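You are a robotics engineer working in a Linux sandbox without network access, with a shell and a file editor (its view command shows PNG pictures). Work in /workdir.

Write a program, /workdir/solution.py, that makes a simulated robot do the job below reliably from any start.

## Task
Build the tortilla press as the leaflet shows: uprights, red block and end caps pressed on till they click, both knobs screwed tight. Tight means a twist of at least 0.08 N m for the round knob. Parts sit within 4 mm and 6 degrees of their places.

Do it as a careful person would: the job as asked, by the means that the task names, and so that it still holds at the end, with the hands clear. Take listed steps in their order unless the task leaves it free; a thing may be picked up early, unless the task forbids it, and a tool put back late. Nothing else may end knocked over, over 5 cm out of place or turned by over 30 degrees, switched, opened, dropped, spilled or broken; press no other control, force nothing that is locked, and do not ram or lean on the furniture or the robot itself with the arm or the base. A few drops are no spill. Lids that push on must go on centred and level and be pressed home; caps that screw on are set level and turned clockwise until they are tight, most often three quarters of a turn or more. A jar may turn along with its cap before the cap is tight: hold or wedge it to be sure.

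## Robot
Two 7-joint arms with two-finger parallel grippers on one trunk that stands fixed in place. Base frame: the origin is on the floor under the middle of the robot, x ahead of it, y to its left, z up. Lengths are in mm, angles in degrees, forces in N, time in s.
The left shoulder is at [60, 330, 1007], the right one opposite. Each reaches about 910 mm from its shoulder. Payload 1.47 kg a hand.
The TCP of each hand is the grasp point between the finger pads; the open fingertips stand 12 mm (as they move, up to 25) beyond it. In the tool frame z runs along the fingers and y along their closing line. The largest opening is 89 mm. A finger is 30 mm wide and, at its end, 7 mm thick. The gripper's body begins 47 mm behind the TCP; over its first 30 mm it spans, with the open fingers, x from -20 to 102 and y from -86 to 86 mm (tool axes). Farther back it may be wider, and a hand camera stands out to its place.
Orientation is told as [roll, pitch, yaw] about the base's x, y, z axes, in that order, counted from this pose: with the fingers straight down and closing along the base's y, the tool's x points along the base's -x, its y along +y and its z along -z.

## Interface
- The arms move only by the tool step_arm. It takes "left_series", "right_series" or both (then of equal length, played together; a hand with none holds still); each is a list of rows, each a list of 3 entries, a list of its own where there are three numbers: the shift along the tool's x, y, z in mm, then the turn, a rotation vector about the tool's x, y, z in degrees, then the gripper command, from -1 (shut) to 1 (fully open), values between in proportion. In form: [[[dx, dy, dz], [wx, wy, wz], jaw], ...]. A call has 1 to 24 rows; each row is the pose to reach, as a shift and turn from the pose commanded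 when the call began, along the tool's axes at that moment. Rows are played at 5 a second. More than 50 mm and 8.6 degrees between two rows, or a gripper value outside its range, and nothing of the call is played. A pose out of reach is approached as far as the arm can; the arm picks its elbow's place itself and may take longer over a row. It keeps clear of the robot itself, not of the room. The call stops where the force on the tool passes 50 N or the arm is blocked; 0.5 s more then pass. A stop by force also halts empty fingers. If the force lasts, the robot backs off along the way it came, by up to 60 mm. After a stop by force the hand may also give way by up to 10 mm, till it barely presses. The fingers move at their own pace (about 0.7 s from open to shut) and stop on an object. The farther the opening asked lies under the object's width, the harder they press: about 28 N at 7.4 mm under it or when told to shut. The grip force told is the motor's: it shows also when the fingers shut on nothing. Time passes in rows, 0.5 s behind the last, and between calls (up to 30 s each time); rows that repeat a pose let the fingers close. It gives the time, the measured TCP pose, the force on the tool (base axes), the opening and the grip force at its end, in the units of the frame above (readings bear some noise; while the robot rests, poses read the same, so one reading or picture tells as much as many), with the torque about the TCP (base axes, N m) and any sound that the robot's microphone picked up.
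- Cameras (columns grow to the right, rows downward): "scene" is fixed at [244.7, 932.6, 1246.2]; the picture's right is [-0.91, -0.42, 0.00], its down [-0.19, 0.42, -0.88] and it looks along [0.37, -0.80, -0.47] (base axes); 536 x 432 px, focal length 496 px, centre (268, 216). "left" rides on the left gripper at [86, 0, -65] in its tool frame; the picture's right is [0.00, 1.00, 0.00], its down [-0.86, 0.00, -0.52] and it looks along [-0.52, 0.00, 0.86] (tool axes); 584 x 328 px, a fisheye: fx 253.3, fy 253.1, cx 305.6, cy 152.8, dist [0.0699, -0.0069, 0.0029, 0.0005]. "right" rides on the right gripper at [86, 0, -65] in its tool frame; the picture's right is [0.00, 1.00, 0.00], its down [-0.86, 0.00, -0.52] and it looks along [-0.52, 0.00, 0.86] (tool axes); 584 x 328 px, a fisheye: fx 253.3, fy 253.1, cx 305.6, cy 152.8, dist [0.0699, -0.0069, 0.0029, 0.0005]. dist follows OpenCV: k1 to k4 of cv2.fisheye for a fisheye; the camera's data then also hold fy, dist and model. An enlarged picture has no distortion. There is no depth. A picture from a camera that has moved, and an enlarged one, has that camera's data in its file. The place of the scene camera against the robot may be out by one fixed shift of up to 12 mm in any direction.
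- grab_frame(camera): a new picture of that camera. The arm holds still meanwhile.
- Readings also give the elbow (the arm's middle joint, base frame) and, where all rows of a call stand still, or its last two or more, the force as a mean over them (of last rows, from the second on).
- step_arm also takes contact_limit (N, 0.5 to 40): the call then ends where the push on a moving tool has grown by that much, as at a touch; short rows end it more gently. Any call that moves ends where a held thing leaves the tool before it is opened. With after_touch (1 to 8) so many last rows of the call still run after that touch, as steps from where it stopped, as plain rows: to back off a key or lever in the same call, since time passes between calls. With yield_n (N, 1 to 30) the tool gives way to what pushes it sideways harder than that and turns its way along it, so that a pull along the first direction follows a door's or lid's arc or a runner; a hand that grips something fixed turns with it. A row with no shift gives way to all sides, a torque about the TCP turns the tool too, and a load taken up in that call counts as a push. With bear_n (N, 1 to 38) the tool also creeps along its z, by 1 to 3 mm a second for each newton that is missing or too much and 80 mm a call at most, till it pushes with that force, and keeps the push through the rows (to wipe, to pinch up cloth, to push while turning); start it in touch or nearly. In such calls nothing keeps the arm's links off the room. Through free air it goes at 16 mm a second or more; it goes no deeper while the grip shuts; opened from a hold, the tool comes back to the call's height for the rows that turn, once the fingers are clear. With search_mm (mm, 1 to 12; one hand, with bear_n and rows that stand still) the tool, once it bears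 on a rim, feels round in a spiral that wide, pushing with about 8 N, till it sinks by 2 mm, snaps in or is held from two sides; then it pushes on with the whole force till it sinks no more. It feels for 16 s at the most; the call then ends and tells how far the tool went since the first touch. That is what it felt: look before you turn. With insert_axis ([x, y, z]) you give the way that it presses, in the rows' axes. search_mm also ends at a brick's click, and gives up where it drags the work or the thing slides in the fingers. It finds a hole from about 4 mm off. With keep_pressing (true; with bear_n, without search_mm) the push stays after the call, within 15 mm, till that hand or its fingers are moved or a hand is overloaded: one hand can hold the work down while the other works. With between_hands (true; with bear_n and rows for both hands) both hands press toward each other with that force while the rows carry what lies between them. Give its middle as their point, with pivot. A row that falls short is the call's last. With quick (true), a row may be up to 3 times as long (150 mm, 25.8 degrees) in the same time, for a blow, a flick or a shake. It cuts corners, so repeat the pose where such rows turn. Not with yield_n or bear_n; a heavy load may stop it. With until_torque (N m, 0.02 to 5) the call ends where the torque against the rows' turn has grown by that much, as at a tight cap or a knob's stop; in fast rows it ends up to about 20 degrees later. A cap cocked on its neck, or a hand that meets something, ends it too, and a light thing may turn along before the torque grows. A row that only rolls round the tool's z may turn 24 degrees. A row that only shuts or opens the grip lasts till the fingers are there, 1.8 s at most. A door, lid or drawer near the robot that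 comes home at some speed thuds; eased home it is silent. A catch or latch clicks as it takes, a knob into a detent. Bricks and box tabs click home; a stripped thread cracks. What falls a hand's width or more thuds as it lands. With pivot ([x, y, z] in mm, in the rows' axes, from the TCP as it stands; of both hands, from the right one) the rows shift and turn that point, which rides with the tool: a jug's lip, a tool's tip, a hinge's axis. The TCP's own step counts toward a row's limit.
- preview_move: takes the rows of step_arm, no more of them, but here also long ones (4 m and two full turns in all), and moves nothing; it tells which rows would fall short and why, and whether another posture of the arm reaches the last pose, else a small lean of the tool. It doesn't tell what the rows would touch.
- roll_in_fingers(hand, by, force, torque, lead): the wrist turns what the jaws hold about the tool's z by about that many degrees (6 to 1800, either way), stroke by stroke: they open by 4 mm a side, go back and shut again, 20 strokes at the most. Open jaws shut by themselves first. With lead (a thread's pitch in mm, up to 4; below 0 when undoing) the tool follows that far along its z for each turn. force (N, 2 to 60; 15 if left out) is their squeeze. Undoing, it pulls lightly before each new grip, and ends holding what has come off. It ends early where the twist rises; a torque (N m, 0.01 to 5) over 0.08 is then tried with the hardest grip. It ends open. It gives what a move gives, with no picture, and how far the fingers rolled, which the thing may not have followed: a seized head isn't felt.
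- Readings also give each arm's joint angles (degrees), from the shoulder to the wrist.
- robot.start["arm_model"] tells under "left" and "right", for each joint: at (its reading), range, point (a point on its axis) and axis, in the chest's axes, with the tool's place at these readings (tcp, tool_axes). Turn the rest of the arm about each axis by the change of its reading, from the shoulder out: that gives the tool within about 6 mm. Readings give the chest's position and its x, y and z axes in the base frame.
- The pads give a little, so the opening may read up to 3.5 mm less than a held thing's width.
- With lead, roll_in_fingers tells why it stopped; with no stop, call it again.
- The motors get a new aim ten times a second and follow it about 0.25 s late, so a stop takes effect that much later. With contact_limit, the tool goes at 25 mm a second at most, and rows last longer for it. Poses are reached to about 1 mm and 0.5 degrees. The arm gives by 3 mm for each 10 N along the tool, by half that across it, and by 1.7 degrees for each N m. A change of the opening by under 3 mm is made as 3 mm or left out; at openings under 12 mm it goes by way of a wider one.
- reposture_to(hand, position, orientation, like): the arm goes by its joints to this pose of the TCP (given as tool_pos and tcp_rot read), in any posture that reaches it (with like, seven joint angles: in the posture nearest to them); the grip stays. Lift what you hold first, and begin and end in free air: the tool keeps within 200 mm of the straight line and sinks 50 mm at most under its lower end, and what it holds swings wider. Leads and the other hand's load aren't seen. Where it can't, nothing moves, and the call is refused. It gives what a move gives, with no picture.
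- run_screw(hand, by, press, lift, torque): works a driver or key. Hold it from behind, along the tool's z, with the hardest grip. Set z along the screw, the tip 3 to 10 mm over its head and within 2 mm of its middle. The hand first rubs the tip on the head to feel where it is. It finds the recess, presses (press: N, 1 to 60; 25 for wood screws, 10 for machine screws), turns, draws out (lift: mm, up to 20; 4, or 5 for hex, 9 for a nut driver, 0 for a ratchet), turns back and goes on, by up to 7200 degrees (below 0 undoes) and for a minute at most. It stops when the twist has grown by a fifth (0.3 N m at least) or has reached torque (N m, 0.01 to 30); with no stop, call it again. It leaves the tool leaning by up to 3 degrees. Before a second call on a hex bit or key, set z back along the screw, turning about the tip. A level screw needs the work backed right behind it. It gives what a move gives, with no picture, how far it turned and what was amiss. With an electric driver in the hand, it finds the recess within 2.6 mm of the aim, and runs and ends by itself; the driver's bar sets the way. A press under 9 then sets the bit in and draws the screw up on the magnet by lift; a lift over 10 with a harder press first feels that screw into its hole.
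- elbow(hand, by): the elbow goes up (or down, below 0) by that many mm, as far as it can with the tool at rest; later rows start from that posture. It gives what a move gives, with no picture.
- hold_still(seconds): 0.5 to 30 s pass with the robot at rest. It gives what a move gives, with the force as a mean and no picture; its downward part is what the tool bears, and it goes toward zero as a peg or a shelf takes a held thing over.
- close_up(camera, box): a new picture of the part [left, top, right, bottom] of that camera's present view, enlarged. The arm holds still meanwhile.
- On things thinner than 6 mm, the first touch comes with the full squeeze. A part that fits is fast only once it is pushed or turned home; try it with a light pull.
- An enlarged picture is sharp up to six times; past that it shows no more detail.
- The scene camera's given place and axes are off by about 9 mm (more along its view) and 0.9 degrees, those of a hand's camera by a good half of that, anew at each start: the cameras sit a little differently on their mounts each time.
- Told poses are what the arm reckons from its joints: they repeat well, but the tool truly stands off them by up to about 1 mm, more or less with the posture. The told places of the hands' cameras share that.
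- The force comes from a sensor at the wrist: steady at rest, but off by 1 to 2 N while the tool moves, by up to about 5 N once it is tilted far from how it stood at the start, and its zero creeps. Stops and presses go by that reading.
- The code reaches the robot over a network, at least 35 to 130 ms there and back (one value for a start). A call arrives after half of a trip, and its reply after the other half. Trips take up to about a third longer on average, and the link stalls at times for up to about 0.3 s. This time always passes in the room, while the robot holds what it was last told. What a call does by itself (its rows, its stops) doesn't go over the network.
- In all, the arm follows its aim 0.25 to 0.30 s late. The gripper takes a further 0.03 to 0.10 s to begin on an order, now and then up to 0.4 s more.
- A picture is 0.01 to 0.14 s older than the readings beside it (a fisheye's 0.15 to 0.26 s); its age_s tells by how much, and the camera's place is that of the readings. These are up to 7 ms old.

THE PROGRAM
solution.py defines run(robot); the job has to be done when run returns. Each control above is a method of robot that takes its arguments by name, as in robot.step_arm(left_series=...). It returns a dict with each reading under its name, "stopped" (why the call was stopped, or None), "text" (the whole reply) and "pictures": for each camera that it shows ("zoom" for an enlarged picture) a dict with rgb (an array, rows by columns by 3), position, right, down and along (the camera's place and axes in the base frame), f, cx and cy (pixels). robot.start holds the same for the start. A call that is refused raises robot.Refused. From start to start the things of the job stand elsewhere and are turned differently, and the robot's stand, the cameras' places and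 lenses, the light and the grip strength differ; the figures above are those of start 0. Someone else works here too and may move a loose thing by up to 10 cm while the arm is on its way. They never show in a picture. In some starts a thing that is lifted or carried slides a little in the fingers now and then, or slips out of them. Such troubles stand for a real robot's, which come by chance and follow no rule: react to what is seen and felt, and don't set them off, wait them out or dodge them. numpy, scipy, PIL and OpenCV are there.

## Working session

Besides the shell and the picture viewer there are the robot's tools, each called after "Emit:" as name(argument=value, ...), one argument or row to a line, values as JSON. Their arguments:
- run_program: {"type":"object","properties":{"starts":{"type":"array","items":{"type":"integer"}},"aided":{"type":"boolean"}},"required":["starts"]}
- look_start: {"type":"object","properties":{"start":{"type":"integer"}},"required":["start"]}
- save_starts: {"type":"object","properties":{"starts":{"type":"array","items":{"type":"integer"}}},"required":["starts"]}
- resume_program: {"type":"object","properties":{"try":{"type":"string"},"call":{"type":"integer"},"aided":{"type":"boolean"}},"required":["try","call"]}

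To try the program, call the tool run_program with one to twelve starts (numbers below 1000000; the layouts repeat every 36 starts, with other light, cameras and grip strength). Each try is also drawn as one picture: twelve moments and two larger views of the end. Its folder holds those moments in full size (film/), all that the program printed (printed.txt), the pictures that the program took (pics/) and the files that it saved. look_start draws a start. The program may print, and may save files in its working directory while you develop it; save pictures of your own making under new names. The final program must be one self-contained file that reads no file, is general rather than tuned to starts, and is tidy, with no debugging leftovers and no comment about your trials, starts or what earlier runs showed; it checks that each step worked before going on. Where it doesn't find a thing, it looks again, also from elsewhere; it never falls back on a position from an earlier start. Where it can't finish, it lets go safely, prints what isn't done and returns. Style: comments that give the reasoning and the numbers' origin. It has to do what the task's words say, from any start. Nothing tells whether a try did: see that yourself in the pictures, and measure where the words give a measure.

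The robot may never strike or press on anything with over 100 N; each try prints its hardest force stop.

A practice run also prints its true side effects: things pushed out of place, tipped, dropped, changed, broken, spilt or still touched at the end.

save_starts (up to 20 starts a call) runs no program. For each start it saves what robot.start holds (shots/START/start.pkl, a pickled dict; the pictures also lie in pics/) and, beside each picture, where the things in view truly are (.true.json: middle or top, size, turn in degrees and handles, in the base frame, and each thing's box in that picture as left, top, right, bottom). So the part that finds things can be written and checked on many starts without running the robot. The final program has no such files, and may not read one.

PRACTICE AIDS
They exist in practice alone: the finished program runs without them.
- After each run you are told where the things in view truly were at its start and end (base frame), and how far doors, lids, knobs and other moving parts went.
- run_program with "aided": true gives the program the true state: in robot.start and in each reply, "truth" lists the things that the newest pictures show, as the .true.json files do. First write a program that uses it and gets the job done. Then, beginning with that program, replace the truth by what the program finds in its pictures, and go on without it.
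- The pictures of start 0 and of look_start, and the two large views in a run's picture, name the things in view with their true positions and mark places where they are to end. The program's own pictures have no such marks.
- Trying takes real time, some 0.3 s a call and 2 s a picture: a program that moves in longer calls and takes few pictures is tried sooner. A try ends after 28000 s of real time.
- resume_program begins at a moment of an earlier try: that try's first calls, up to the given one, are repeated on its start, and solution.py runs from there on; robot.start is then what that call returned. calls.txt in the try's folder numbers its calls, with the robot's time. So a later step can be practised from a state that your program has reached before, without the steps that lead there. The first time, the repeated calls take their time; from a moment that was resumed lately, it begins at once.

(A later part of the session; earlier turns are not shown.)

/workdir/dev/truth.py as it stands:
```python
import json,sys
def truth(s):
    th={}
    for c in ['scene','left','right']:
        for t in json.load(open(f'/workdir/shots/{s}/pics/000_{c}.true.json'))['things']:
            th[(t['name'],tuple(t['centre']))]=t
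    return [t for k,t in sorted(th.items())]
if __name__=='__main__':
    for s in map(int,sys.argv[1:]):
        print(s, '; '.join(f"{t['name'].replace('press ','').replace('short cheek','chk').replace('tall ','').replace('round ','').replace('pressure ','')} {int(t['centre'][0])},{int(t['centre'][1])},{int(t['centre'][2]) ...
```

```bash
cd /workdir; sed -n 1,330p src/i_hands.py
```

```text
# ----------------------------------------------------------------------------
# Looking about
# ----------------------------------------------------------------------------
class Eyes:
    """Looks for things with the hands' cameras, and keeps the bench up to date."""

    def __init__(self, link, bench):
        self.link, self.bench, self.arms = link, bench, link.arms
        self.centre = None      # where the base was found; the kit is laid out round it
        # Of the present step: from where it has been watched, how often it has failed, and the clicks before it.
        self.watched, self.failures, self.clicks = [], 0, 0
        self.shoved = False     # whether the press may have moved since it was last measured

    @property
    def free(self):
        return [arm for arm in self.arms if not arm.held and not arm.busy]

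    def go(self, arm, T, then=None):
        """Travels to T, with the other hand out of the way unless it is at work."""
        other = arm.other
        near = min(np.linalg.norm((other.pose - P)[:2, 3]) for P in (T, arm.pose, (T + arm.pose) / 2))
        if near < 420 and not other.busy:
            try:
                park(self.bench, other)
            except Trouble:     # this hand may be what is in its way
                park(self.bench, arm)
                park(self.bench, other)
        travel(self.bench, arm, T, then)

    def viewpoint(self, arm, point, distance, bearing=None, slant=25):
        """A tool pose from which the camera sees a point from that far, slant degrees off the vertical,
        and if it can, from the given bearing; else from farther and lower. Returns its cost too."""
        best = (np.inf, None)
        for farther in (0, 60, 130, 210):
            options = []
            for twist, tilt in itertools.product(range(0, 360, 15), (-30, -15, 0, 15, 30)):
                # The camera sees from 5 to 42 degrees off the fingers' line, with the picture's middle at 31.
                R, wanted = turn(Z, twist) @ turn(Y, -tilt) @ DOWN, max(slant, min(slant + farther / 8, 55))
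                slope = np.clip(wanted, tilt + 5, tilt + 42)
                eye = point + (distance + farther) * turn(Z, twist) @ turn(Y, -slope) @ Z
                cost = abs(slope - wanted) / 8 + ((slope - tilt - 25) / 20) ** 2 + gap(pose(rotation=R), arm.pose)[1] / 180
                if bearing is not None:
                    cost += (wrap(twist + 180 - bearing) / 30) ** 2
                options.append((cost + farther / 20, pose(eye - R @ CAMERA_MOUNT[:3, 3], R)))
            tools = np.array([T for _, T in options])
            costs = vec(*(cost for cost, _ in options)) + arm_cost(arm, tools)
            costs[self.bench.hand_room(arm, tools, FULL_OPENING) < 15] = np.inf
            best = min(best, (costs.min(), tools[costs.argmin()]), key=lambda option: option[0])
            if best[0] < 5 + farther / 20:
                break
        return best

    def look_from(self, arm, point, radius, distance, bearing=None, slant=25):
        cost, T = self.viewpoint(arm, point, distance, bearing, slant)
        if not np.isfinite(cost):
            raise Trouble(f"the {arm.side} camera cannot get a view")
        arm.asked_opening = FULL_OPENING
        self.go(arm, T)
        return arm.look(point, radius)

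    def look_at(self, point, radius, distance, bearing=None, slant=25):
        """The same, with the free hand that is better placed."""
        arm = min(self.free, key=lambda arm: self.viewpoint(arm, point, distance, bearing, slant)[0] + gap(arm.pose, pose(point))[0] / 250)
        return self.look_from(arm, point, radius, distance, bearing, slant)

    def find_base(self):
        """Looks from where the hands stand, and if need be from other places at that height."""
        for shift in ((0, 0), (60, -120), (-40, 240), (100, -120)):
            results = []
            for arm in self.arms:
                if any(shift):
                    arm.move(arm.within_reach(shifted(arm.pose, (shift[0], arm.sign * shift[1], 0))))
                results.append(base_in(arm.look(apply(arm.pose @ CAMERA_MOUNT, 300 * Z), 270)))
            quality, T = best_of(results)
            if quality > 0.55:
                base = Thing(BASE, pose(T[:3, 3], turn(Z, heading(T[:3, 0]))))
                base.seat, self.centre, self.bench.table = np.eye(4), T[:3, 3], T[2, 3] - BASE_HEIGHT
                self.bench.things.append(base)
                return
        raise Trouble("the base is nowhere to be seen")

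    def calibrate(self, arm):
        """Finds how the camera truly sits on the hand, from views of the base with the hand turned and tilted.
        Returns the base's pose."""
        bench, middle = self.bench, self.bench.press[:3, 3]
        toward = heading(arm.shoulder - middle)
        views, near = [], []
        for distance, bearing, slant in ((320, 50, 20), (270, 70, 60), (300, 140, 25), (320, 215, 0)):
            views.append(self.look_from(arm, middle, 175, distance, toward + arm.sign * bearing, slant))
            if bearing < 90:    # facing away from the robot, the black fingers have something light behind them
                near.append(arm.look(arm.pose[:3, 3], 68))
                near[-1].hands = []
        score, T, error = mount_from(views, near, bench.press)
        arm.mount_error = arm.mount_error @ error
        log("calibrate", arm.side, pp(T), score, np.round(difference(arm.mount_error, np.eye(4)), 2).tolist())  # DEBUG
        if score < 0.5:
            raise Trouble(f"the {arm.side} camera's pictures of the base do not agree")
        bench.press = T
        white = np.median([sample(view.blurred(3), view.project(T[None, None, :3, 3]))[0, 0] for view in views], 0)
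        arm.white = white / white.mean()
        return T

    def scan(self, spots, slant=0):
        """A chart from pictures of these spots on the table, 480 mm wide each."""
        spots = np.array([(x, y, self.bench.table + 10) for x, y in spots])
        views = [self.look_at(spot, 240, 340, 0 if slant == 0 else 180, slant) for spot in spots]
        return Chart(views, spots.min(0) - 240, spots.max(0) + (330, 240, 0), self.bench.table + 20)

    def survey(self):
        """Finds the kit and what else stands about. The parts lie up to 530 mm to either side of the base."""
        ring = ((-70, 220), (-70, 440), (130, 440), (130, 220))
        chart = self.scan([self.centre[:2] + (x, side * y) for side in (1, -1) for x, y in ring])
        find_furniture(self.bench, chart)
        for shape, count in KIT.items():
            search(self.bench, chart, shape, count, self.bench.table + vec(0, 5, 10))
        find_clutter(self.bench, chart)
        overlay("survey a", chart.views[:4], [(t.shape, t.T) for t in self.bench.things])  # DEBUG
        overlay("survey b", chart.views[4:], [(t.shape, t.T) for t in self.bench.things])  # DEBUG

    def floors(self, near):
        """The heights that a part may lie on there: table, board, half on each, base and plate."""
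        on_press = np.linalg.norm(near[:2] - self.bench.press[:2, 3]) < 300
        return self.bench.table + vec(0, 5, 10, BASE_HEIGHT, BASE_HEIGHT + 14)[:5 if on_press else 3]

    def inspect(self, thing):
        """Looks at a thing from near by, from as many sides as it takes to be sure how it lies."""
        shape, views, quality = thing.shape, [], 0
        middle = np.r_[thing.middle[:2], min(thing.middle[2], self.bench.table + 60)]
        reach = shape.radius + 30
        for bearing in (215, 140, 285, 70, 0):
            views.append(self.look_at(middle, reach, 130 + 0.9 * shape.radius, bearing, 38))
            if len(views) < 2:
                continue
            chart = Chart(views, middle - reach, middle + reach, middle[2])
            results = [settle(self.bench, thing, thing.T, views)] + candidates(self.bench, chart, thing, 1, self.floors(middle))
            quality, T = best_of(results)
            # Only its hole tells one end of an upright or a cap from the other.
            spots = np.concatenate([shape.seen_spots(apply(inv(T), view.camera[:3, 3])) for view in views])
            told = shape not in (CHEEK, POST, CAP) or COLOURS.index("hole") in spots[:, 3]
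            if (quality > SURE and told) or (quality < LIKELY and len(views) > 2):
                break
        log("inspect", shape.name, len(views), quality, pp(T), gap(T, thing.T))  # DEBUG
        overlay("inspect " + shape.name, views, [(shape, T)], 0.5)  # DEBUG
        if quality > LIKELY + 0.05:
            thing.T, thing.sure = T, True

    def hunt(self, shape, near):
        """Searches for a missing part round a place, then all over the table from other places than before."""
        areas = [[near[:2] + (x, y) for x, y in ((-40, 70), (60, -70))]] if near is not None else []
        areas += [[self.centre[:2] + (x, y) for y in ys for x in (-110, 110)] for ys in ((-110, 110), (330, 560), (-330, -560))]
        count = len(self.bench.every(shape))
        for slant, spots in itertools.product((0, 25), areas):
            search(self.bench, self.scan(spots, slant), shape, KIT[shape] - count, self.floors(np.mean(spots, 0)))
            if len(self.bench.every(shape)) > count:
                return
        self.bench.phantoms.clear()
        raise Trouble(f"a {shape.name} is nowhere to be seen")

    def make_sure(self, shape):
        """Sees to it that all loose parts of a shape are known, and how they lie."""
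        bench = self.bench
        for _ in range(8):
            doubtful = [thing for thing in bench.loose(shape) if not thing.sure]
            if doubtful:
                self.inspect(doubtful[0])
                if not doubtful[0].sure:
                    bench.dismiss(doubtful[0])
                    self.hunt(shape, doubtful[0].middle)
            elif len(bench.every(shape)) < KIT[shape]:
                self.hunt(shape, None)
            else:
                return
        raise Trouble(f"a {shape.name} cannot be made out")

    def group(self, things, spread):
        """Mounted things as one body, in the press frame."""
        level = pose(self.bench.press[:3, 3], turn(Z, heading(self.bench.press[:3, 0])))
        return Body([(thing.shape, thing.seat) for thing in things], level, spread, self.bench.screens(things, level[:3, 3]))

    def fit_press(self, views):
        """Measures where the press stands, as this camera sees it from here. Tells whether it was seen.
        A fit has a reach of about 5 mm, so a poor one is begun anew from places round about."""
        tries = []
        for x, y in sorted(itertools.product((0, -8, 8), repeat=2), key=np.linalg.norm):
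            frame = self.group(self.bench.frame, (3, 3, 1.5, 0.2, 0.2, 1.5))
            frame.T = frame.start = frame.T @ pose((x, y, 0))
            fit_all([frame], views, (6, 3, 1.5))
            tries.append((frame.score, frame.T))
            if frame.score > 0.6:
                break
        score, T = best_of(tries)
        log("  press", difference(T, self.bench.press), score, len(tries))  # DEBUG
        if score > 0.42:
            self.bench.press = T
        return score > 0.42

    def find_press(self):
        """Searches for the press round its last place, in case it has been moved."""
        bench = self.bench
        yaw, members = heading(bench.press[:3, 0]), [(thing.shape, thing.seat) for thing in bench.mounted]
        for slant, aside in ((0, 60), (25, 130)):
            chart = self.scan([bench.press[:2, 3] + (0, y) for y in (aside, -aside)], slant)
            guesses = chart.guesses(BASE, Z, [bench.table], 4, (yaw - 60, yaw + 60), members)
            fits = [fit(members, T, chart.views, (5, 5, 1, 0.2, 0.2, 3), (8, 4, 2)) for _, T in guesses + [(0, bench.press)]]
            score, T = best_of(fits)
            log("find press", score, difference(T, bench.press), [g[0] for g in guesses], [f[0] for f in fits])  # DEBUG
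            overlay("find press", chart.views, [(s, T @ p) for s, p in members])  # DEBUG
            if score > 0.45:
                bench.press = T
                return
        raise Trouble("the base is nowhere to be seen")


# ----------------------------------------------------------------------------
# Picking up, putting down and pressing
# ----------------------------------------------------------------------------
GIVE, SIDE_GIVE = 0.4, 0.15     # mm by which an arm gives for each N, along a push and across it
ROLL_OPENING = 39.0     # between two strokes on a knob
KNOB_HOLD = 23.5        # the fingertips' height over a knob's foot; its head reaches from 19 to 32 mm


class Hands(Eyes):
    def grasp(self, plan):
        arm, thing = plan.arm, plan.thing
        back = pose((0, 0, -APPROACH))
        size = thing.shape.radius + 20
        # Two looks on the way in, a good 30 degrees apart, fix its place to some tenths of a mm.
        ready = thing.T @ plan.tool @ back
        arm.asked_opening = FULL_OPENING
        aside = [arm.within_reach(shifted(ready @ pose((x, 0, -20)), 65 * Z)) for x in (-60, -30, 0)]
        self.go(arm, aside[np.argmax(np.minimum(self.bench.hand_room(arm, np.array(aside), FULL_OPENING), 20))], thing.T @ plan.tool)
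        views = [arm.look(thing.middle, size)]
        arm.asked_opening = plan.opening
        travel(self.bench, arm, ready)
        views.append(arm.look(thing.middle, size))
        quality, T = judge(self.bench, thing, thing.T, views, (3, 3, 2, 3, 3, 3), (5, 2.5, 1.5))
        # Highlights on rounded edges feign a tilt of some degrees, so lying flat is given the benefit of the doubt.
        up = max(thing.shape.rests, key=lambda up: T[2, :3] @ up)
        if angle(T[:3, :3] @ up, Z) < 9:
            level = pose(np.r_[T[:2, 3], thing.T[2, 3]], aligning(T[:3, :3] @ up, Z) @ T[:3, :3])
            flat = judge(self.bench, thing, level, views, (2, 2, 0.3, 0.1, 0.1, 2), (4, 2.5, 1.5))
            log("  flat", flat[0], quality, difference(T, flat[1]))  # DEBUG
            quality, T = flat if flat[0] > quality - 0.04 else (quality, T)
        log("  pick fit", quality, difference(T, thing.T))  # DEBUG
        overlay("pick " + thing.shape.name, views, [(thing.shape, T)], 0.6)  # DEBUG
        if quality < LIKELY or gap(T, thing.T)[0] > 6:
            raise Trouble(f"the {thing.shape.name} is not where it was")
        thing.T = T
        tool = T @ plan.tool
        arm.follow(line_poses(arm.pose, tool @ pose((0, 0, -14)), 12))
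        if arm.move(tool, 3, contact_limit=7):
            log("  touched at", difference(arm.pose, tool), arm.force)  # DEBUG
            if gap(arm.pose, tool)[0] > 4:
                arm.move(tool @ back)
                raise Trouble(f"the fingers met something on the way to the {thing.shape.name}")
            arm.shift(1.5 * Z)
        there = arm.pose
        arm.grip(0)
        log("  grip", arm.opening, plan.width, difference(there, tool))  # DEBUG
        if not -4.5 < arm.opening - plan.width < 2:
            arm.grip(plan.opening)
            arm.move(tool @ back)
            raise Trouble(f"the fingers did not close on the {thing.shape.name}")
        # The pads centre and square the part; along them it stays where it lay.
        miss = (inv(tool) @ there)[:3, 3] * (1, 0, 1)
        arm.held, arm.in_hand, arm.width = thing, shifted(plan.in_hand, -miss), arm.opening
        arm.taken_from = T

    def let_go(self, arm):
        thing, arm.held = arm.held, None
        thing.sure = False
        arm.grip(arm.width + RELEASE_PLAY + 1.5)
        arm.move(arm.pose @ pose((0, 0, -APPROACH)), 12)
        return thing

    def best_twin(self, arm, goal):
        """Of the poses in which the held part looks the same at its goal, the one that suits the hand."""
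        twins = np.array(arm.held.shape.twins)
        slack = Goal(goal.T, goal.way_in, goal.lean_limit + 15, goal.watch)
        costs = slack.costs(self.bench, arm, arm.held, (twins @ inv(arm.in_hand))[None], [arm.width])[0]
        tools = goal.T @ twins @ inv(arm.in_hand)
        turning = [gap(T, arm.pose)[1] / 200 for T in tools]
        return twins[np.argmin(np.minimum(costs, 50 + np.minimum(arm_cost(arm, tools), 50)) + turning)]

    def put_down(self, arm, goal):
        T = goal.T @ self.best_twin(arm, goal)
        tool = T @ inv(arm.in_hand)
        self.go(arm, shifted(tool, 25 * Z), tool)
        if not arm.move(shifted(tool, 4 * Z), 2, contact_limit=3):
            arm.move(shifted(tool, -4 * Z), 0.7, contact_limit=2.5)
        log("  put down", difference(arm.pose, tool), arm.force)  # DEBUG
        self.let_go(arm).T = T

    def lay_aside(self, arm):
        """Puts the held part down on a free spot, whichever way up suits the hand. Large parts,
        and those that have to be taken just as they lay on their board, go back where they came from."""
        if arm.held.shape in (PLATE, LEVER, LONG_PIN, SHORT_PIN, CAP) and not engaged(arm.held.shape, inv(self.bench.press) @ arm.taken_from):
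            return self.put_down(arm, Goal(arm.taken_from))
        tools = (np.array(arm.held.shape.twins) @ inv(arm.in_hand))[None]
        places = [Goal(place.T, lean_limit=LEAN_LIMIT + 10) for place in stopovers(self.bench, arm.held)]
        self.put_down(arm, min(places, key=lambda place: place.costs(self.bench, arm, arm.held, tools, [arm.width]).min()))

    def take(self, shape, goal):
        """Gets a part of this shape into a hand, so that it can go to the goal. Returns the arm."""
        shun = []
        for _ in range(8):
            self.make_sure(shape)
            plan = plan_move(self.bench, self.arms, self.bench.loose(shape), goal, shun)
            if plan is None:
                for thing in self.bench.loose(shape):
                    self.bench.dismiss(thing)
                raise Trouble(f"no hand can take the {shape.name}")
            log("plan", shape.name, plan.arm.side, plan.cost, pp(plan.thing.T @ plan.tool), plan.opening, plan.goal is goal or pp(plan.goal.T))  # DEBUG
            try:
                self.grasp(plan)
                plan.arm.follow([shifted(plan.arm.pose, up * Z) for up in (6, 12, 24, 45)])
                if plan.goal is goal:
                    return plan.arm
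                self.put_down(plan.arm, plan.goal)
            except Trouble as trouble:
                log("TROUBLE", trouble)  # DEBUG
                if plan.arm.held:
                    raise
                shun.append(plan.thing.T @ plan.tool)
            plan.thing.sure = False
        raise Trouble(f"the {shape.name} cannot be taken as needed")

    def held_body(self, arm, slide=(0, 0, 0)):
```

```bash
cd /workdir; sed -n 330,640p src/i_hands.py
```

```text
    def held_body(self, arm, slide=(0, 0, 0)):
        """The held part as a body. It can slide along the pads and turn on them: x, z and the angle."""
        pads = pose((0, 0, tip_reach(arm.width) - 8))
        T = arm.pose @ pads @ pose((slide[0], 0, slide[1]), turn(Y, slide[2]))
        return Body([(arm.held.shape, inv(pads) @ arm.in_hand)], T, (2, 0.5, 2, 0.6, 3, 0.6),
                    self.bench.screens([arm.held], T[:3, 3]), T[:3, :3])

    def watch(self, arm, hosts, tool, spot, radius):
        """Takes the other hand to where its camera best adds to what this hand's own will see of the held part
        and the hosts, with the tool at a pose. Sides that have been tried for this seat count less.
        Tells whether there was such a place."""
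        bodies = [self.held_body(arm), self.group(hosts, (1, 1, 1, 1, 1, 1))]
        bodies[0].T = tool @ inv(arm.pose) @ bodies[0].T
        bodies[1].screens = self.bench.screens(hosts + [arm.held], spot) + [(arm.held.shape, tool @ arm.in_hand)]

        def knowledge(eye, whole):
            hand = (hand_shape(arm.width, whole), tool)
            return np.linalg.inv(sum(body.doubt(eye, hand, spot, radius) for body in bodies))

        own, options = np.eye(6) / 9 + knowledge(apply(tool, CAMERA_MOUNT[:3, 3]), False), []
        distance = 200 + radius
        for bearing, slant in itertools.product(range(0, 360, 20), (50, 68)):
            cost, T = self.viewpoint(arm.other, spot, distance, bearing, slant)
            if cost < 16:
                doubt = np.diag(np.linalg.inv(own + knowledge(apply(T, CAMERA_MOUNT[:3, 3]), True)))
                error = np.sqrt(doubt[:3].sum() + 0.15 * doubt[3:].sum())
                tried = sum(np.linalg.norm(T[:3, 3] - place) < 110 for place in self.watched)
                options.append((error + 0.03 * cost + 0.3 * tried, T))
        arm.other.asked_opening = FULL_OPENING
        for cost, T in sorted(options, key=lambda option: option[0])[:8:2]:
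            log("  watch", cost, pp(T), np.sqrt(np.diag(np.linalg.inv(own))))  # DEBUG
            self.watched.append(T[:3, 3])
            with contextlib.suppress(Trouble):
                self.go(arm.other, T)
                return True
        log("  no watch")  # DEBUG
        return False

    def compare(self, arm, hosts, spot, radius, gripped, watched):
        """Measures the held part and the hosts together, in pictures from both hands that show both, so that the
        errors of cameras and arms cancel. gripped: how the part sat at first. Returns the hosts' press frame."""
        bench, shape = self.bench, arm.held.shape
        aside, own = [arm.other.look(spot, radius)] if watched else [], [arm.look(spot, radius)]
        arm.in_hand = gripped
        tries = [self.held_body(arm, slide) for slide in itertools.product((0, -7, 7), (0, 7), (0, -12, 12))]
        for body in tries:
            fit_all([body], aside or own, (6, 3, 1.5))
        slid, part = max(tries, key=lambda body: body.score), self.held_body(arm)
        log("  slid", tries[0].score, slid.score, difference(slid.T, part.T))  # DEBUG
        part.T = tries[0].T
        if slid.score > tries[0].score + 0.08:
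            part.T = part.start = slid.T
        host = self.group(hosts, (1.2, 1.2, 1.2, 0.2, 0.2, 0.4) if hosts == bench.frame else (2, 2, 1.2, 0.5, 0.5, 2))
        moves = fit_all([part, host], aside + own, (5, 2.5, 1.2), each_shaky(aside, 1.3))
        in_hand = inv(arm.pose) @ part.T @ part.members[0][1]
        log("  compare", difference(in_hand, gripped), part.score, "host", difference(host.T, host.start), host.score, "cam", [difference(T, np.eye(4)) for T in moves])  # DEBUG
        overlay("compare " + shape.name, aside + own, [(s, body.T @ p) for body in (part, host) for s, p in body.members])  # DEBUG
        if host.score < 0.35:
            raise Trouble("the press is not where it was")
        if part.score < 0.35:
            raise Trouble(f"the {shape.name} does not sit in the fingers as it should")
        arm.in_hand, arm.held.T = in_hand, arm.pose @ in_hand
        return host.T

    def line_up(self, arm, hosts, seat, way, lean_limit, tip, radius):
        """Brings the held part to the start of its way in. Returns the tool's pose for the part at its seat."""
        frame, gripped = self.bench.press, arm.in_hand
        seat = seat @ self.best_twin(arm, Goal(frame @ seat, frame[:3, :3] @ way, lean_limit, tip))
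        spot = apply(frame, apply(seat, tip) - way + 4 * unit(way))

        def tool(back=0):
            return frame @ shifted(seat, -back * way) @ inv(arm.in_hand)

        # It is first checked from 45 mm higher, where neither a slide nor a moved press does harm.
        self.go(arm, arm.within_reach(shifted(tool(1), 45 * Z)), tool())
        arm.busy = True
        try:
            watched = self.watch(arm, hosts, tool(1), spot, radius)
            frame = self.compare(arm, hosts, spot + 25 * Z, radius + 25, gripped, watched)
            for _ in range(3):
                before = tool()
                travel(self.bench, arm, tool(1), tool())
                frame = self.compare(arm, hosts, spot, radius, gripped, watched)
                if max(gap(tool(), before)) < 2:
                    break
        finally:    # the hand that came last leaves first
            park(self.bench, arm.other)
            arm.busy = False
        return tool()

    def advance(self, arm, tool, way, stops, limit, jolt=0):
        """Goes toward a tool pose along a unit vector, halting so many mm short of it, till the push has grown by
        limit, or by jolt more while it moves. The arm is off by about 0.5 mm anew after each move,
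        so only half of each error is put right. Returns how many mm are left."""
        idle = arm.force
        for short in stops:
            error = difference(arm.pose, tool)
            error[:3] -= (error[:3] @ way) * way
            # While the tool moves, the sensor is off by up to 2 N.
            stopped = arm.move(nudged(shifted(tool, -short * way), error / 2), 1.2, contact_limit=max(limit + jolt, 3))
            log("   advance", short, inv(pose(rotation=self.bench.press[:3, :3]))[:3, :3] @ difference(arm.pose, tool)[:3], difference(arm.pose, tool)[3:], arm.force - idle, bool(stopped))  # DEBUG
            if stopped or (idle - arm.force) @ way > limit:
                break
            if np.linalg.norm(np.cross(arm.pose[:3, 3] - tool[:3, 3], way)) > 3:
                raise Trouble(f"the {arm.side} arm cannot keep to its line")
        return (tool[:3, 3] - arm.pose[:3, 3]) @ way

    def feel_in(self, arm, tool, way):
        """Gets the held part off the rim on which it has landed. A steady push mostly does it; else it feels round
        for the hole, which may drag the press by some mm. Returns how many mm are left."""
        start = arm.pose
        for search in ({}, {"search_mm": 3}):
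            if (arm.pose - start)[:3, 3] @ way < 2.5:
                arm.stay(2, bear_n=9, insert_axis=(arm.pose[:3, :3].T @ way).tolist(), **search)
                log("   feel in", search, self.link.last["stopped"], difference(arm.pose, tool), arm.force)  # DEBUG
                self.shoved |= bool(search)
                arm.check_hold()
        return (tool[:3, 3] - arm.pose[:3, 3]) @ way

    @contextlib.contextmanager
    def way_out(self, arm):
        """If what is done in here goes wrong, the hand goes back the way it came.
        A part that sticks is left where it is, or it would drag the press along."""
        start, idle = arm.pose, arm.force
        try:
            yield
        except Trouble:
            self.ease({arm: idle})
            back = unit((start - arm.pose)[:3, 3])
            for T in line_poses(arm.pose, start, 9):
                arm.move(T, 4)
                if arm.held and (idle - arm.force) @ back > 3 + 5 * back[2]:
                    self.ease({arm: idle})
                    self.let_go(arm)
                    break
            raise

    def step(self, hands, shifts):
        """Shifts the hands together. The second row lets the forces settle."""
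        self.link.call("step_arm", **{hand.side + "_series": hand.rows([shifted(hand.pose, shift)] * 2)
                                      for hand, shift in zip(hands, shifts)})

    def ease(self, idle):
        """Takes the load off the hands; idle holds the force that each reads when free.
        Two hands have to ease off together, or the one would shove the press."""
        for _ in range(8):
            forces = np.array([hand.force - free for hand, free in idle.items()])
            if np.linalg.norm(forces, axis=1).max() > 3:
                self.step(idle, 1.3 * SIDE_GIVE * forces)
                log("   ease", [hand.force - free for hand, free in idle.items()])  # DEBUG

    def press_down(self, top):
        """Presses with shut fingertips on a point of the press, given in its frame, till there is a click."""
        bench = self.bench
        tools = np.array([bench.press @ pose(top + tip_reach(0) * Z, hand_rotation(twist)) for twist in (0, 180)])
        costs = [np.minimum(arm_cost(arm, tools), 99) + [max(gap(T, arm.pose)) / 100 for T in tools] for arm in self.arms]
        a, k = np.unravel_index(np.argmin(costs), (2, 2))
        arm, tool = self.arms[a], tools[k]
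        arm.asked_opening = 0
        self.go(arm, shifted(tool, 30 * Z), tool)
        idle = {arm: arm.force}
        with self.way_out(arm):
            if self.advance(arm, tool, -Z, (14, -4), 4) < 20 and self.link.clicks == self.clicks:
                self.squeeze(-Z, idle)
        arm.shift(35 * Z)

    def pusher(self, arm, point, way):
        """Takes a hand with shut fingertips near a point, to push it along a level way. Returns the pose at the touch."""
        bench, tools, back = self.bench, [], pose((0, 0, -110))
        for twist, bearing, tilt in itertools.product(range(0, 360, 30), range(-75, 76, 15), (15, 25, 35, 45, 55)):
            R = hand_rotation(twist, tilt * np.cross(turn(Z, bearing) @ way, Z))
            ahead = R.T @ way
            # The tips are 30 x 14 mm. A corner of them touches, or the whole of an edge that lies square to the way.
            touch = np.r_[(15, 7) * np.tanh(6 * ahead[:2]), tip_reach(0)]
            depth = np.abs(ahead[:2]) @ (15, 7) - ahead[:2] @ touch[:2]
            tools.append(pose(point - R @ touch - depth * way, R))
        tools = np.array(tools)
        near = pose(-14 * way) @ tools
        apart = np.minimum(*(bench.hand_room(arm, stack, 0, bench.things) for stack in (tools, near @ back)))
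        costs = arm_cost(arm, tools) + arm_cost(arm, near @ back) / 2 + 0.3 / np.maximum(tools[:, :3, 2] @ way, 0.01)
        costs += np.where((bench.hand_room(arm, near, 0) > 8) & (apart > 5), 50 / np.maximum(apart, 1), np.inf)
        arm.asked_opening = 0
        for k in np.argsort(costs)[:30:5]:
            log("  pusher", costs[k], pp(tools[k]), apart[k])  # DEBUG
            with contextlib.suppress(Trouble):
                if np.isfinite(costs[k]):
                    # It comes along its fingers: straight above, the other arm's wrist may be in the way.
                    self.go(arm, near[k] @ back, tools[k])
                    travel(bench, arm, near[k])
                    return tools[k]
        raise Trouble(f"the {arm.side} hand cannot get there to push")

    @contextlib.contextmanager
    def backing(self, arm, point, way):
        """Meanwhile the other hand's fingertips hold a point of the press against this hand's push along a way.
        Gives the forces that the hands read when free."""
        other, arm.busy, self.shoved = arm.other, True, True
        tool = self.pusher(other, point, -way)
        idle = {arm: arm.force, other: other.force}
        try:
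            self.advance(other, tool, -way, (7, -3), 2.5)
            yield idle
        finally:
            self.ease(idle)
            other.follow([shifted(other.pose, 14 * way) @ pose((0, 0, -back)) for back in (0, 40, 80)])
            arm.busy = False

    def squeeze(self, way, idle):
        """Pushes along a way in small steps till there is a click. idle: for the hand that pushes,
        and for one that holds against it, the force that it reads when free. Under load an arm strays aside,
        which would cock the part and shove the press, so each step yields to the sideways force."""
        ways = np.array([way, -way][:len(idle)])
        for _ in range(26):
            forces = np.array([hand.force - free for hand, free in idle.items()])
            push, *holds = pushes = -(forces * ways).sum(1)
            log("   squeeze", forces, [hand.pose[:3, 3] for hand in idle], self.link.clicks - self.clicks)  # DEBUG
            if self.link.clicks > self.clicks or push > 40:      # push fits take up to about 35 N
                break
            # Holding with 2 N more keeps a pin's head on its upright.
            lengths = vec(1.5, *(np.clip(GIVE * (push + 2 - hold) + 1.5 * (push > 3), -2, 3) for hold in holds))
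            self.step(idle, lengths[:, None] * ways + np.clip(SIDE_GIVE * (forces + pushes[:, None] * ways), -1.2, 1.2))
        self.ease(idle)

    def stroke(self, arm, knob, place):
        """The longest run of tool poses at a place, clockwise 3 degrees apart, in which the parted fingers have room.
        Between the lever and the post, the plate's knob leaves them about 40 degrees."""
        tools = np.array([pose(place, hand_rotation(twist)) for twist in range(720, 0, -3)])
        free = (self.bench.hand_room(arm, tools, ROLL_OPENING + 2, [knob]) > 0) & (np.abs(arm.posture(tools)[1]) < 150)
        runs = [np.arange(k, k + np.argmin(np.r_[free[k:k + 57], False])) for k in range(120)]
        return tools[min(runs, key=lambda run: arm_cost(arm, tools[run]).max(initial=0) - len(run) / 4)]

    def screw(self, knob, floor, shift):
        """Screws a knob down to a floor, stroke by stroke, draws it aside by shift and tightens it once more.
        Its thread takes 6 turns of 1 mm. The twist is about twice the 0.08 N m that the task asks for."""
        def place():
            return np.r_[knob.T[:2, 3], floor + KNOB_HOLD + tip_reach(30)]

        strokes = {arm: self.stroke(arm, knob, place()) for arm in self.arms}
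        arm = min(self.arms, key=lambda arm: arm_cost(arm, strokes[arm]).max(initial=0) - len(strokes[arm]) / 4)
        stroke = strokes[arm]
        log("  stroke", arm.side, len(stroke), [len(s) for s in strokes.values()])  # DEBUG
        if len(stroke) < 6:
            raise Trouble("there is no room to turn the knob")
        arm.asked_opening = ROLL_OPENING
        self.go(arm, shifted(stroke[0], 42 * Z), stroke[-1])
        views = [arm.look(knob.middle, 40)]
        arm.move(shifted(stroke[0], 22 * Z))
        views.append(arm.look(knob.middle, 40))
        upright = pose(np.r_[knob.T[:2, 3], floor + 3])
        score, knob.T = fit(alone(KNOB), upright, views, (2, 2, 3, 0.3, 0.3, 0.1), (6, 3, 1.5))
        log("  knob", score, difference(knob.T, upright))  # DEBUG
        overlay("screw", views, [(KNOB, knob.T)], 0.6)  # DEBUG
        if score < 0.45:
            raise Trouble("the knob is not on its stud")
        stroke = pose(place() - stroke[0, :3, 3]) @ stroke
        height, by, rolled, stops = np.clip(knob.T[2, 3] - floor, 0, 6), 3 * (len(stroke) - 1), 0, 0
        try:
            while stops < 2:
                if rolled > 3400 or arm.move(shifted(stroke[0], max(height - rolled / 360, 0) * Z), 6, contact_limit=8):
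                    raise Trouble("the knob does not get tight")
                if stops:
                    arm.grip(0)
                    self.nudge(arm, shifted(arm.pose, shift))
                    stroke, shift, arm.asked_opening = pose(shift) @ stroke, 0 * Z, ROLL_OPENING
                reply = self.link.call("roll_in_fingers", hand=arm.side, by=by, torque=0.15, lead=1)
                rolled += max(reply["fingers rolled"], 15)
                stops = stops + 1 if "twist" in (reply["stopped"] or "") else 0
                log("   rolled", rolled, reply["stopped"], arm.force)  # DEBUG
        finally:
            arm.shift(45 * Z, 12)

    def nudge(self, arm, tool):
        """Makes a short move exactly; each try ends up to 0.7 mm off its aim."""
        for _ in range(4):
            if np.linalg.norm((arm.pose - tool)[:2, 3]) > 0.4:
                arm.move(tool, 1, contact_limit=12)
                log("   nudge", difference(arm.pose, tool), arm.force)  # DEBUG

    def measure(self, things, spot, radius, bearings):
        """Looks at the press from the given sides of it, and measures how it stands and how the things lie on it."""
        bench = self.bench
        for lost in (False, True):
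            if lost:
                self.find_press()
            views = [self.look_at(apply(bench.press, spot), radius, 120 + radius, heading(bench.press[:3, 0]) + bearing, 30)
                     for bearing in bearings]
            if self.fit_press(views):
                break
        bodies = [self.group(bench.frame, (1, 1, 1, 0.2, 0.2, 0.4))]
        for thing in things:    # each may have swung about its hinge
            hinge = pose(apply(thing.seat, HINGES[thing.shape]))
            tries = [Body([(thing.shape, inv(hinge) @ thing.seat)], bench.press @ hinge @ pose(rotation=turn(Z, yaw)),
                          (2, 1.5, 0.7, 0.4, 0.5, 1.5), bench.screens([thing], thing.middle)) for yaw in (0, -2, 2)]
            fit_all(tries, views, (5, 2.5, 1.5))
            bodies.append(max(tries, key=lambda body: body.score))
        fit_all(bodies, views, (2.5, 1.2), each_shaky(views))
        overlay("measure", views, [(s, body.T @ p) for body in bodies for s, p in body.members])  # DEBUG
        for thing, body in zip(things, bodies[1:]):
            log("  measure", thing.shape.name, body.score, pp(inv(SEATS[thing.shape][0]) @ inv(bodies[0].T) @ body.T @ body.members[0][1]), bodies[0].score)  # DEBUG
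            if body.score < 0.35:
                raise Trouble(f"the {thing.shape.name} is not where it was put")
            thing.seat = inv(bodies[0].T) @ body.T @ body.members[0][1]
        bench.press, self.shoved = bodies[0].T, False

    def recheck(self):
        if self.shoved:
            self.measure([], 0 * Z, 170, (-90,))
```

```bash
cd /workdir; cat src/e_arm.py; cat dev/lib.py dev/lg
```

```text
# ----------------------------------------------------------------------------
# The arms
# ----------------------------------------------------------------------------
DOWN = np.diag([-1.0, 1.0, -1.0])   # the tool's axes at roll, pitch and yaw 0
UPPER_ARM, FOREARM = 297.7, 351.2   # these four lengths are those of robot.start["arm_model"]
WRIST_BACK, WRIST_ASIDE = 247.0, 76.0
WRIST_RADIUS = 52.0
MARGIN = 12.0   # kept round the bulky parts of the hand, which are modelled roughly


class Trouble(Exception):
    """A step did not work out."""


def hand_rotation(twist, swing=(0, 0, 0)):
    """The fingers down and turned by twist about the vertical, then swung by a level rotation vector."""
    return turn(swing, 1) @ turn(Z, twist) @ DOWN


def twist_and_swing(R):
    swing = aligning(-Z, R[:, 2])
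    return heading(swing.T @ R @ DOWN @ X), rotvec(swing)


class Arm:
    def __init__(self, link, side):
        self.link, self.side = link, side
        self.sign = 1 if side == "left" else -1
        start = link.robot.start
        self.model, self.chest = start["arm_model"][side], pose(start["chest position"], np.array(start["chest axes"]).T)
        self.shoulder = apply(self.chest, self.model["point"][0])
        self.lens = {key: start["pictures"][side][key] for key in ("f", "fy", "cx", "cy", "dist")}
        self.picture_size = start["pictures"][side]["rgb"].shape[1::-1]
        self.mount_error = np.eye(4)
        self.white = np.float32([1.07, 1.02, 0.91])     # warm daylight, until the disc has been seen
        self.asked_opening = FULL_OPENING
        self.held, self.in_hand, self.width = None, None, 0.0   # a Thing, its pose in the tool frame, the opening
        self.taken_from = None
        self.busy = False

    def reading(self, name):
        return np.array(self.link.last[f"{self.side}_{name}"], float)

    @property
    def pose(self):
        R = Rotation.from_euler("xyz", self.reading("tcp_rot"), degrees=True).as_matrix()
        return pose(self.reading("tool_pos"), R @ DOWN)

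    @property
    def opening(self):
        return float(self.reading("opening"))

    @property
    def force(self):
        return self.reading("contact_force")

    @property
    def roll(self):
        return -self.sign * self.reading("joint angles")[6]

    @property
    def other(self):
        return self.link.arms[self.sign > 0]

    def distance(self, points):
        """How far each point is from this hand, its forearm and what it holds; roughly, for the other hand to keep clear."""
        hand = [(0, 0, -25, 30), (0, 0, -110, 60), (0, 0, -170, 48), (0, 0, -220, 48), (0, 0, -270, 48), (90, 0, -72, 24), (55, 0, -100, 20)]
        finger = [(self.opening / 2 + 3, tip_reach(self.opening) - 18, 24), (self.opening / 2 + 22, -55, 26), (30, -55, 38)]
        hand = np.array(hand + [(0, side * y, z, radius) for y, z, radius in finger for side in (-1, 1)], float)
        wrist = apply(self.links(self.reading("joint angles"))[5], self.model["point"][5])
        centres = np.r_[apply(self.pose, hand[:, :3]), np.linspace(wrist, self.reading("elbow"), 7)]
        radii = np.r_[hand[:, 3], np.full(7, WRIST_RADIUS)]
        distances = [np.linalg.norm(points - centre, axis=-1) - radius for centre, radius in zip(centres, radii)]
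        if self.held:
            distances.append(self.held.shape.distance(apply(inv(self.held.T), points.reshape(-1, 3))).reshape(points.shape[:-1]))
        return np.min(distances, 0)

    def balls(self, tools, opening):
        """The hand and its wrist as balls, for a stack of tool poses: the centres, and the radii with their margins."""
        balls = hand_balls(opening)
        centres = np.concatenate([apply_each(tools, balls[:, :3]), self.posture(tools)[2][:, None]], 1)
        return centres, np.r_[balls[:, 3] + MARGIN * balls[:, 4], WRIST_RADIUS + MARGIN]

    def swept(self, poses):
        """The same along a path, with the outline of what the hand holds."""
        tools = np.array(poses)
        centres, radii = self.balls(tools, max(self.opening, self.asked_opening))
        if self.held:
            outline = apply(self.in_hand, np.r_[self.held.shape.corners, self.held.shape.samples[::3, :3]])
            centres, radii = np.concatenate([centres, apply_each(tools, outline)], 1), np.r_[radii, np.zeros(len(outline))]
        return centres, radii

    def passes(self, poses):
        """Whether a path keeps off the other arm, or at least comes no nearer to it."""
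        path = [self.pose] + [P for A, B in itertools.pairwise([self.pose, *poses]) for P in line_poses(A, B, 15)]
        centres, radii = self.swept(path)
        room = (self.other.distance(centres) - radii).min(1)
        return room.min() > min(room[0] - 1, -3)    # both hands are modelled some mm too large

    def posture(self, tools):
        """For a stack of tool poses: the share of the arm's length needed, the last joint's angle
        (about the tool's z, 0 with the camera away from the shoulder) and the wrist's place."""
        z, hub = tools[..., :3, 2], tools[..., :3, 3] - WRIST_BACK * tools[..., :3, 2]
        out = hub - self.shoulder
        ahead = unit(np.cross(z, np.cross(Z, out)))
        wrist = hub - WRIST_ASIDE * ahead
        stretch = np.linalg.norm(wrist - self.shoulder, axis=-1) / (UPPER_ARM + FOREARM)
        x = tools[..., :3, 0]
        return stretch, np.degrees(np.arctan2((np.cross(ahead, x) * z).sum(-1), (ahead * x).sum(-1))), wrist

    def links(self, angles):
        """How each link stands at these joint angles, against the model."""
        model = self.model
        turns = turn(unit(np.array(model["axis"])), (angles - model["at"])[:, None])
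        joints = [pose(point - R @ point, R) for point, R in zip(np.array(model["point"]), turns)]
        return list(itertools.accumulate(joints, np.matmul, initial=self.chest))

    def tool_at(self, angles):
        """The tool's pose at these joint angles, to about 6 mm."""
        return self.links(angles)[-1] @ pose(self.model["tcp"], np.array(self.model["tool_axes"]).T)

    def angles_for(self, T):
        """Joint angles that reach T with the elbow up and all joints well inside their ranges, or None."""
        low, high = np.array(self.model["range"]).T
        easy = vec(-self.sign * heading(T[:3, 3] - self.shoulder), 10, 0, 100, 0, 70, 0)
        weights = 1 / vec(600, 900, 400, 3000, 1000, 1500, 3000)

        def misfit(angles):
            tight = np.maximum(np.maximum(low + 25 - angles, angles - high + 25), 0)
            return np.r_[difference(self.tool_at(angles), T) * (0.1, 0.1, 0.1, 0.5, 0.5, 0.5), (angles - easy) * weights, tight / 60]

        fits = [least_squares(misfit, easy + (0, 0, 0, 0, 0, bend, roll), bounds=(low + 3, high - 3), max_nfev=40)
                for bend in (0, -90) for roll in (-120, 0, 120)]
        best = min(fits, key=lambda result: result.cost)
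        return best.x if np.abs(best.fun[:6]).max() < 0.5 else None

    def within_reach(self, T):
        """T, drawn level toward the shoulder if it needs over 95 % of the arm's length."""
        while self.posture(T)[0] > 0.95:
            T = shifted(T, 4 * unit((self.shoulder - self.posture(T)[2]) * (1, 1, 0.3)))
        return T

    def rows(self, poses):
        local = [inv(self.pose) @ T for T in poses]
        jaw = float(np.clip(2 * self.asked_opening / FULL_OPENING - 1, -1, 1))
        return [[T[:3, 3].tolist(), rotvec(T[:3, :3]).tolist(), jaw] for T in local]

    def follow(self, poses, **options):
        """Plays poses, one a row, and tells why the arm stopped short, if it did."""
        for k in range(0, len(poses), 22):
            chunk = list(poses[k:k + 22])
            # The arm ends a little off its aim; a row more keeps the first step of a call legal.
            chunk = line_poses(self.pose, chunk[0], 49, 8.4) + chunk[1:]
            if len(chunk) > 24:
                return "it fell short"
            stopped = self.link.call("step_arm", **{self.side + "_series": self.rows(chunk)}, **options)["stopped"]
            self.check_hold()
            if stopped:
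                return stopped
        return None

    def move(self, T, step=45, **options):
        return self.follow(line_poses(self.pose, T, step), **options)

    def shift(self, offset, step=45, **options):
        return self.move(shifted(self.pose, offset), step, **options)

    def stay(self, count=1, **options):
        return self.link.call("step_arm", **{self.side + "_series": self.rows([self.pose] * count)}, **options)

    def grip(self, opening):
        self.asked_opening = opening
        self.stay()

    def check_hold(self):
        """Held parts are 18 mm wide at least, and the fingers shut as soon as one is gone."""
        if self.held and self.opening < self.width - 4:
            thing, self.held = self.held, None
            thing.sure = False
            raise Trouble(f"the {thing.shape.name} slipped out of the fingers")

    def reaches(self, poses):
        """Whether the arm, from its present posture, can follow these poses."""
        kept = [poses[k] for k in np.unique(np.linspace(0, len(poses) - 1, 24).round().astype(int))]
        return "fall short" not in self.link.call("preview_move", **{self.side + "_series": self.rows(kept)})["text"]

    @property
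    def contorted(self):
        """The arm picks its elbow's place as it goes, and in time winds its first and third joints against each other."""
        angles = np.abs(self.reading("joint angles"))
        return angles[0] > 125 or angles[2] > 100 or angles[4] > 135 or self.reading("elbow")[2] < self.shoulder[2]

    def reposture(self, T, angles):
        """Goes to T by the joints, in the posture nearest to the angles; tells whether there was a way."""
        orientation = Rotation.from_matrix(T[:3, :3] @ DOWN).as_euler("xyz", degrees=True).tolist()
        try:
            self.link.call("reposture_to", hand=self.side, position=T[:3, 3].tolist(), orientation=orientation, like=angles.tolist())
        except Trouble:
            return False
        self.check_hold()
        return True

    def look(self, point, radius):
        """An enlarged picture of so many mm around a point."""
        if self.link.moved:     # a picture is up to 0.26 s old, and the arm settles for some tenths more
            self.link.call("hold_still", seconds=0.5)
        q = apply(inv(self.pose @ CAMERA_MOUNT @ self.mount_error), point)
        x, y = q[:2] / max(q[2], 30)
        half = float(np.clip(radius * np.linalg.norm(q) / max(q[2], 30) ** 2, 0.2, 0.9))
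        # The picture comes square, as wide as the box, so a flat box can reach past the fisheye's top.
        lens = self.lens
        K = np.array([[lens["f"], 0, lens["cx"]], [0, lens["fy"], lens["cy"]], [0, 0, 1]])
        ends = cv2.fisheye.distortPoints(np.array([[[x - half, y], [x + half, y]]]), K, vec(*lens["dist"]))[0]
        width, height = self.picture_size
        left = int(np.clip(ends[0, 0], 0, width - 60))
        right = int(np.clip(ends[1, 0], left + 60, width))
        row = int(np.clip(ends[:, 1].mean(), 8, height - 8))
        reply = self.link.call("close_up", camera=self.side, box=[left, row - 8, right, row + 8])
        return View(reply["pictures"]["zoom"], self)


def line_poses(A, B, step, degrees=8.0):
    """Even steps from A to B, without A."""
    way = difference(B, A)
    count = int(max(1, np.ceil(np.linalg.norm(way[:3]) / step), np.ceil(np.linalg.norm(way[3:]) / degrees)))
    return [nudged(A, way * k / count) for k in range(1, count + 1)]


class Link:
    """Makes the calls and keeps the newest readings."""

    def __init__(self, robot):
        self.robot, self.last, self.moved = robot, robot.start, False
        self.clicks = 0
        self.arms = [Arm(self, "left"), Arm(self, "right")]

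    def call(self, name, **arguments):
        try:
            reply = getattr(self.robot, name)(**arguments)
        except self.robot.Refused as refusal:
            log("REFUSED", name, refusal)  # DEBUG
            raise Trouble(f"{name} was refused: {refusal}") from refusal
        if "left_tool_pos" in reply:
            self.last = reply
            for arm in self.arms:
                if arm.held:
                    arm.held.T = arm.pose @ arm.in_hand
        if name != "preview_move":
            self.moved = name not in ("hold_still", "close_up")
        self.clicks += any(line.startswith("heard") and "snap" in line for line in reply["text"].splitlines())
        trace_call(self, name, arguments, reply)  # DEBUG
        return reply
import sys, glob, pickle, time, os
os.environ.setdefault("OPENBLAS_NUM_THREADS", "1")
sys.path.insert(0, '/workdir/dev')
from truth import truth
_text = "".join(open(f).read() for f in sorted(glob.glob('/workdir/src/*.py'))) + open('/workdir/dev/debug.py').read()
open('/tmp/_all.py', 'w').write(_text)
exec(compile(_text, '/tmp/_all.py', 'exec'))
SURVEYS = {int(f.split('start')[1].split('/')[0]): f for f in sorted(glob.glob('/workdir/runs/*/survey.pkl'))}
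def log(*a): print(" ".join(map(fmt, a)))
def offline(cp):
    """link and bench from a checkpoint file, with both hands far away"""
    import json
    global RESUME
    class F: pass
    r = F(); r.start = pickle.load(open('/workdir/shots/0/start.pkl', 'rb'))
    for s, y in (("left", 470), ("right", -470)): r.start[s + "_tool_pos"] = [300, y * 2, 1030]
    RESUME = (json.load(open(cp)), dict(lens={k: r.start['pictures']['left'][k] for k in ("f", "fy", "cx", "cy", "dist")}, arm_model=r.start['arm_model']))
    return start_up(r)
def run_views(folder, calls=None):
    """{call: View} for the close-ups of a run, with the mounts of its last checkpoint"""
    import json
    cp = json.load(open(sorted(glob.glob(folder + '/cp_*.json'))[-1])); out = {}
    rows = [l.split() for l in open(folder + '/views.txt')]; files = sorted(glob.glob(folder + '/pics/*zoom*.png'))
    class A: pass
    for (call, side, opening), f in zip(rows, files):
        if calls is not None and int(call) not in calls: continue
        j = json.load(open(f[:-4] + '.json')); a = A(); st = cp['arms'][side == 'right']
        j = j.get('camera', j) if isinstance(j.get('camera'), dict) else j
        told = pose(j['position'], Rotation.from_matrix(np.array([j['right'], j['down'], j['along']]).T).as_matrix())
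        a.side, a.mount_error, a.pose, a.opening, a.held, a.white = side, np.array(st[0]), told @ inv(CAMERA_MOUNT), float(opening), None, np.float32(st[5])
        a.other = A(); a.other.opening, a.other.pose = 88, pose((0, 0, 3000))
        out[int(call)] = View(dict(j, rgb=cv2.imread(f)[..., ::-1].copy()), a)
    return out
#!/bin/bash
# lg RUN START [N]: tail of the log
grep -v "^search [a-z ]* *[[(]\|^ *[~^]*$" /workdir/runs/$1_start$2/log.txt | sed 's/np.float64//g; s/\([0-9]\.[0-9][0-9]\)[0-9]*/\1/g; s/  */ /g' | tail -${3:-20} | cut -c1-${4:-190}
```

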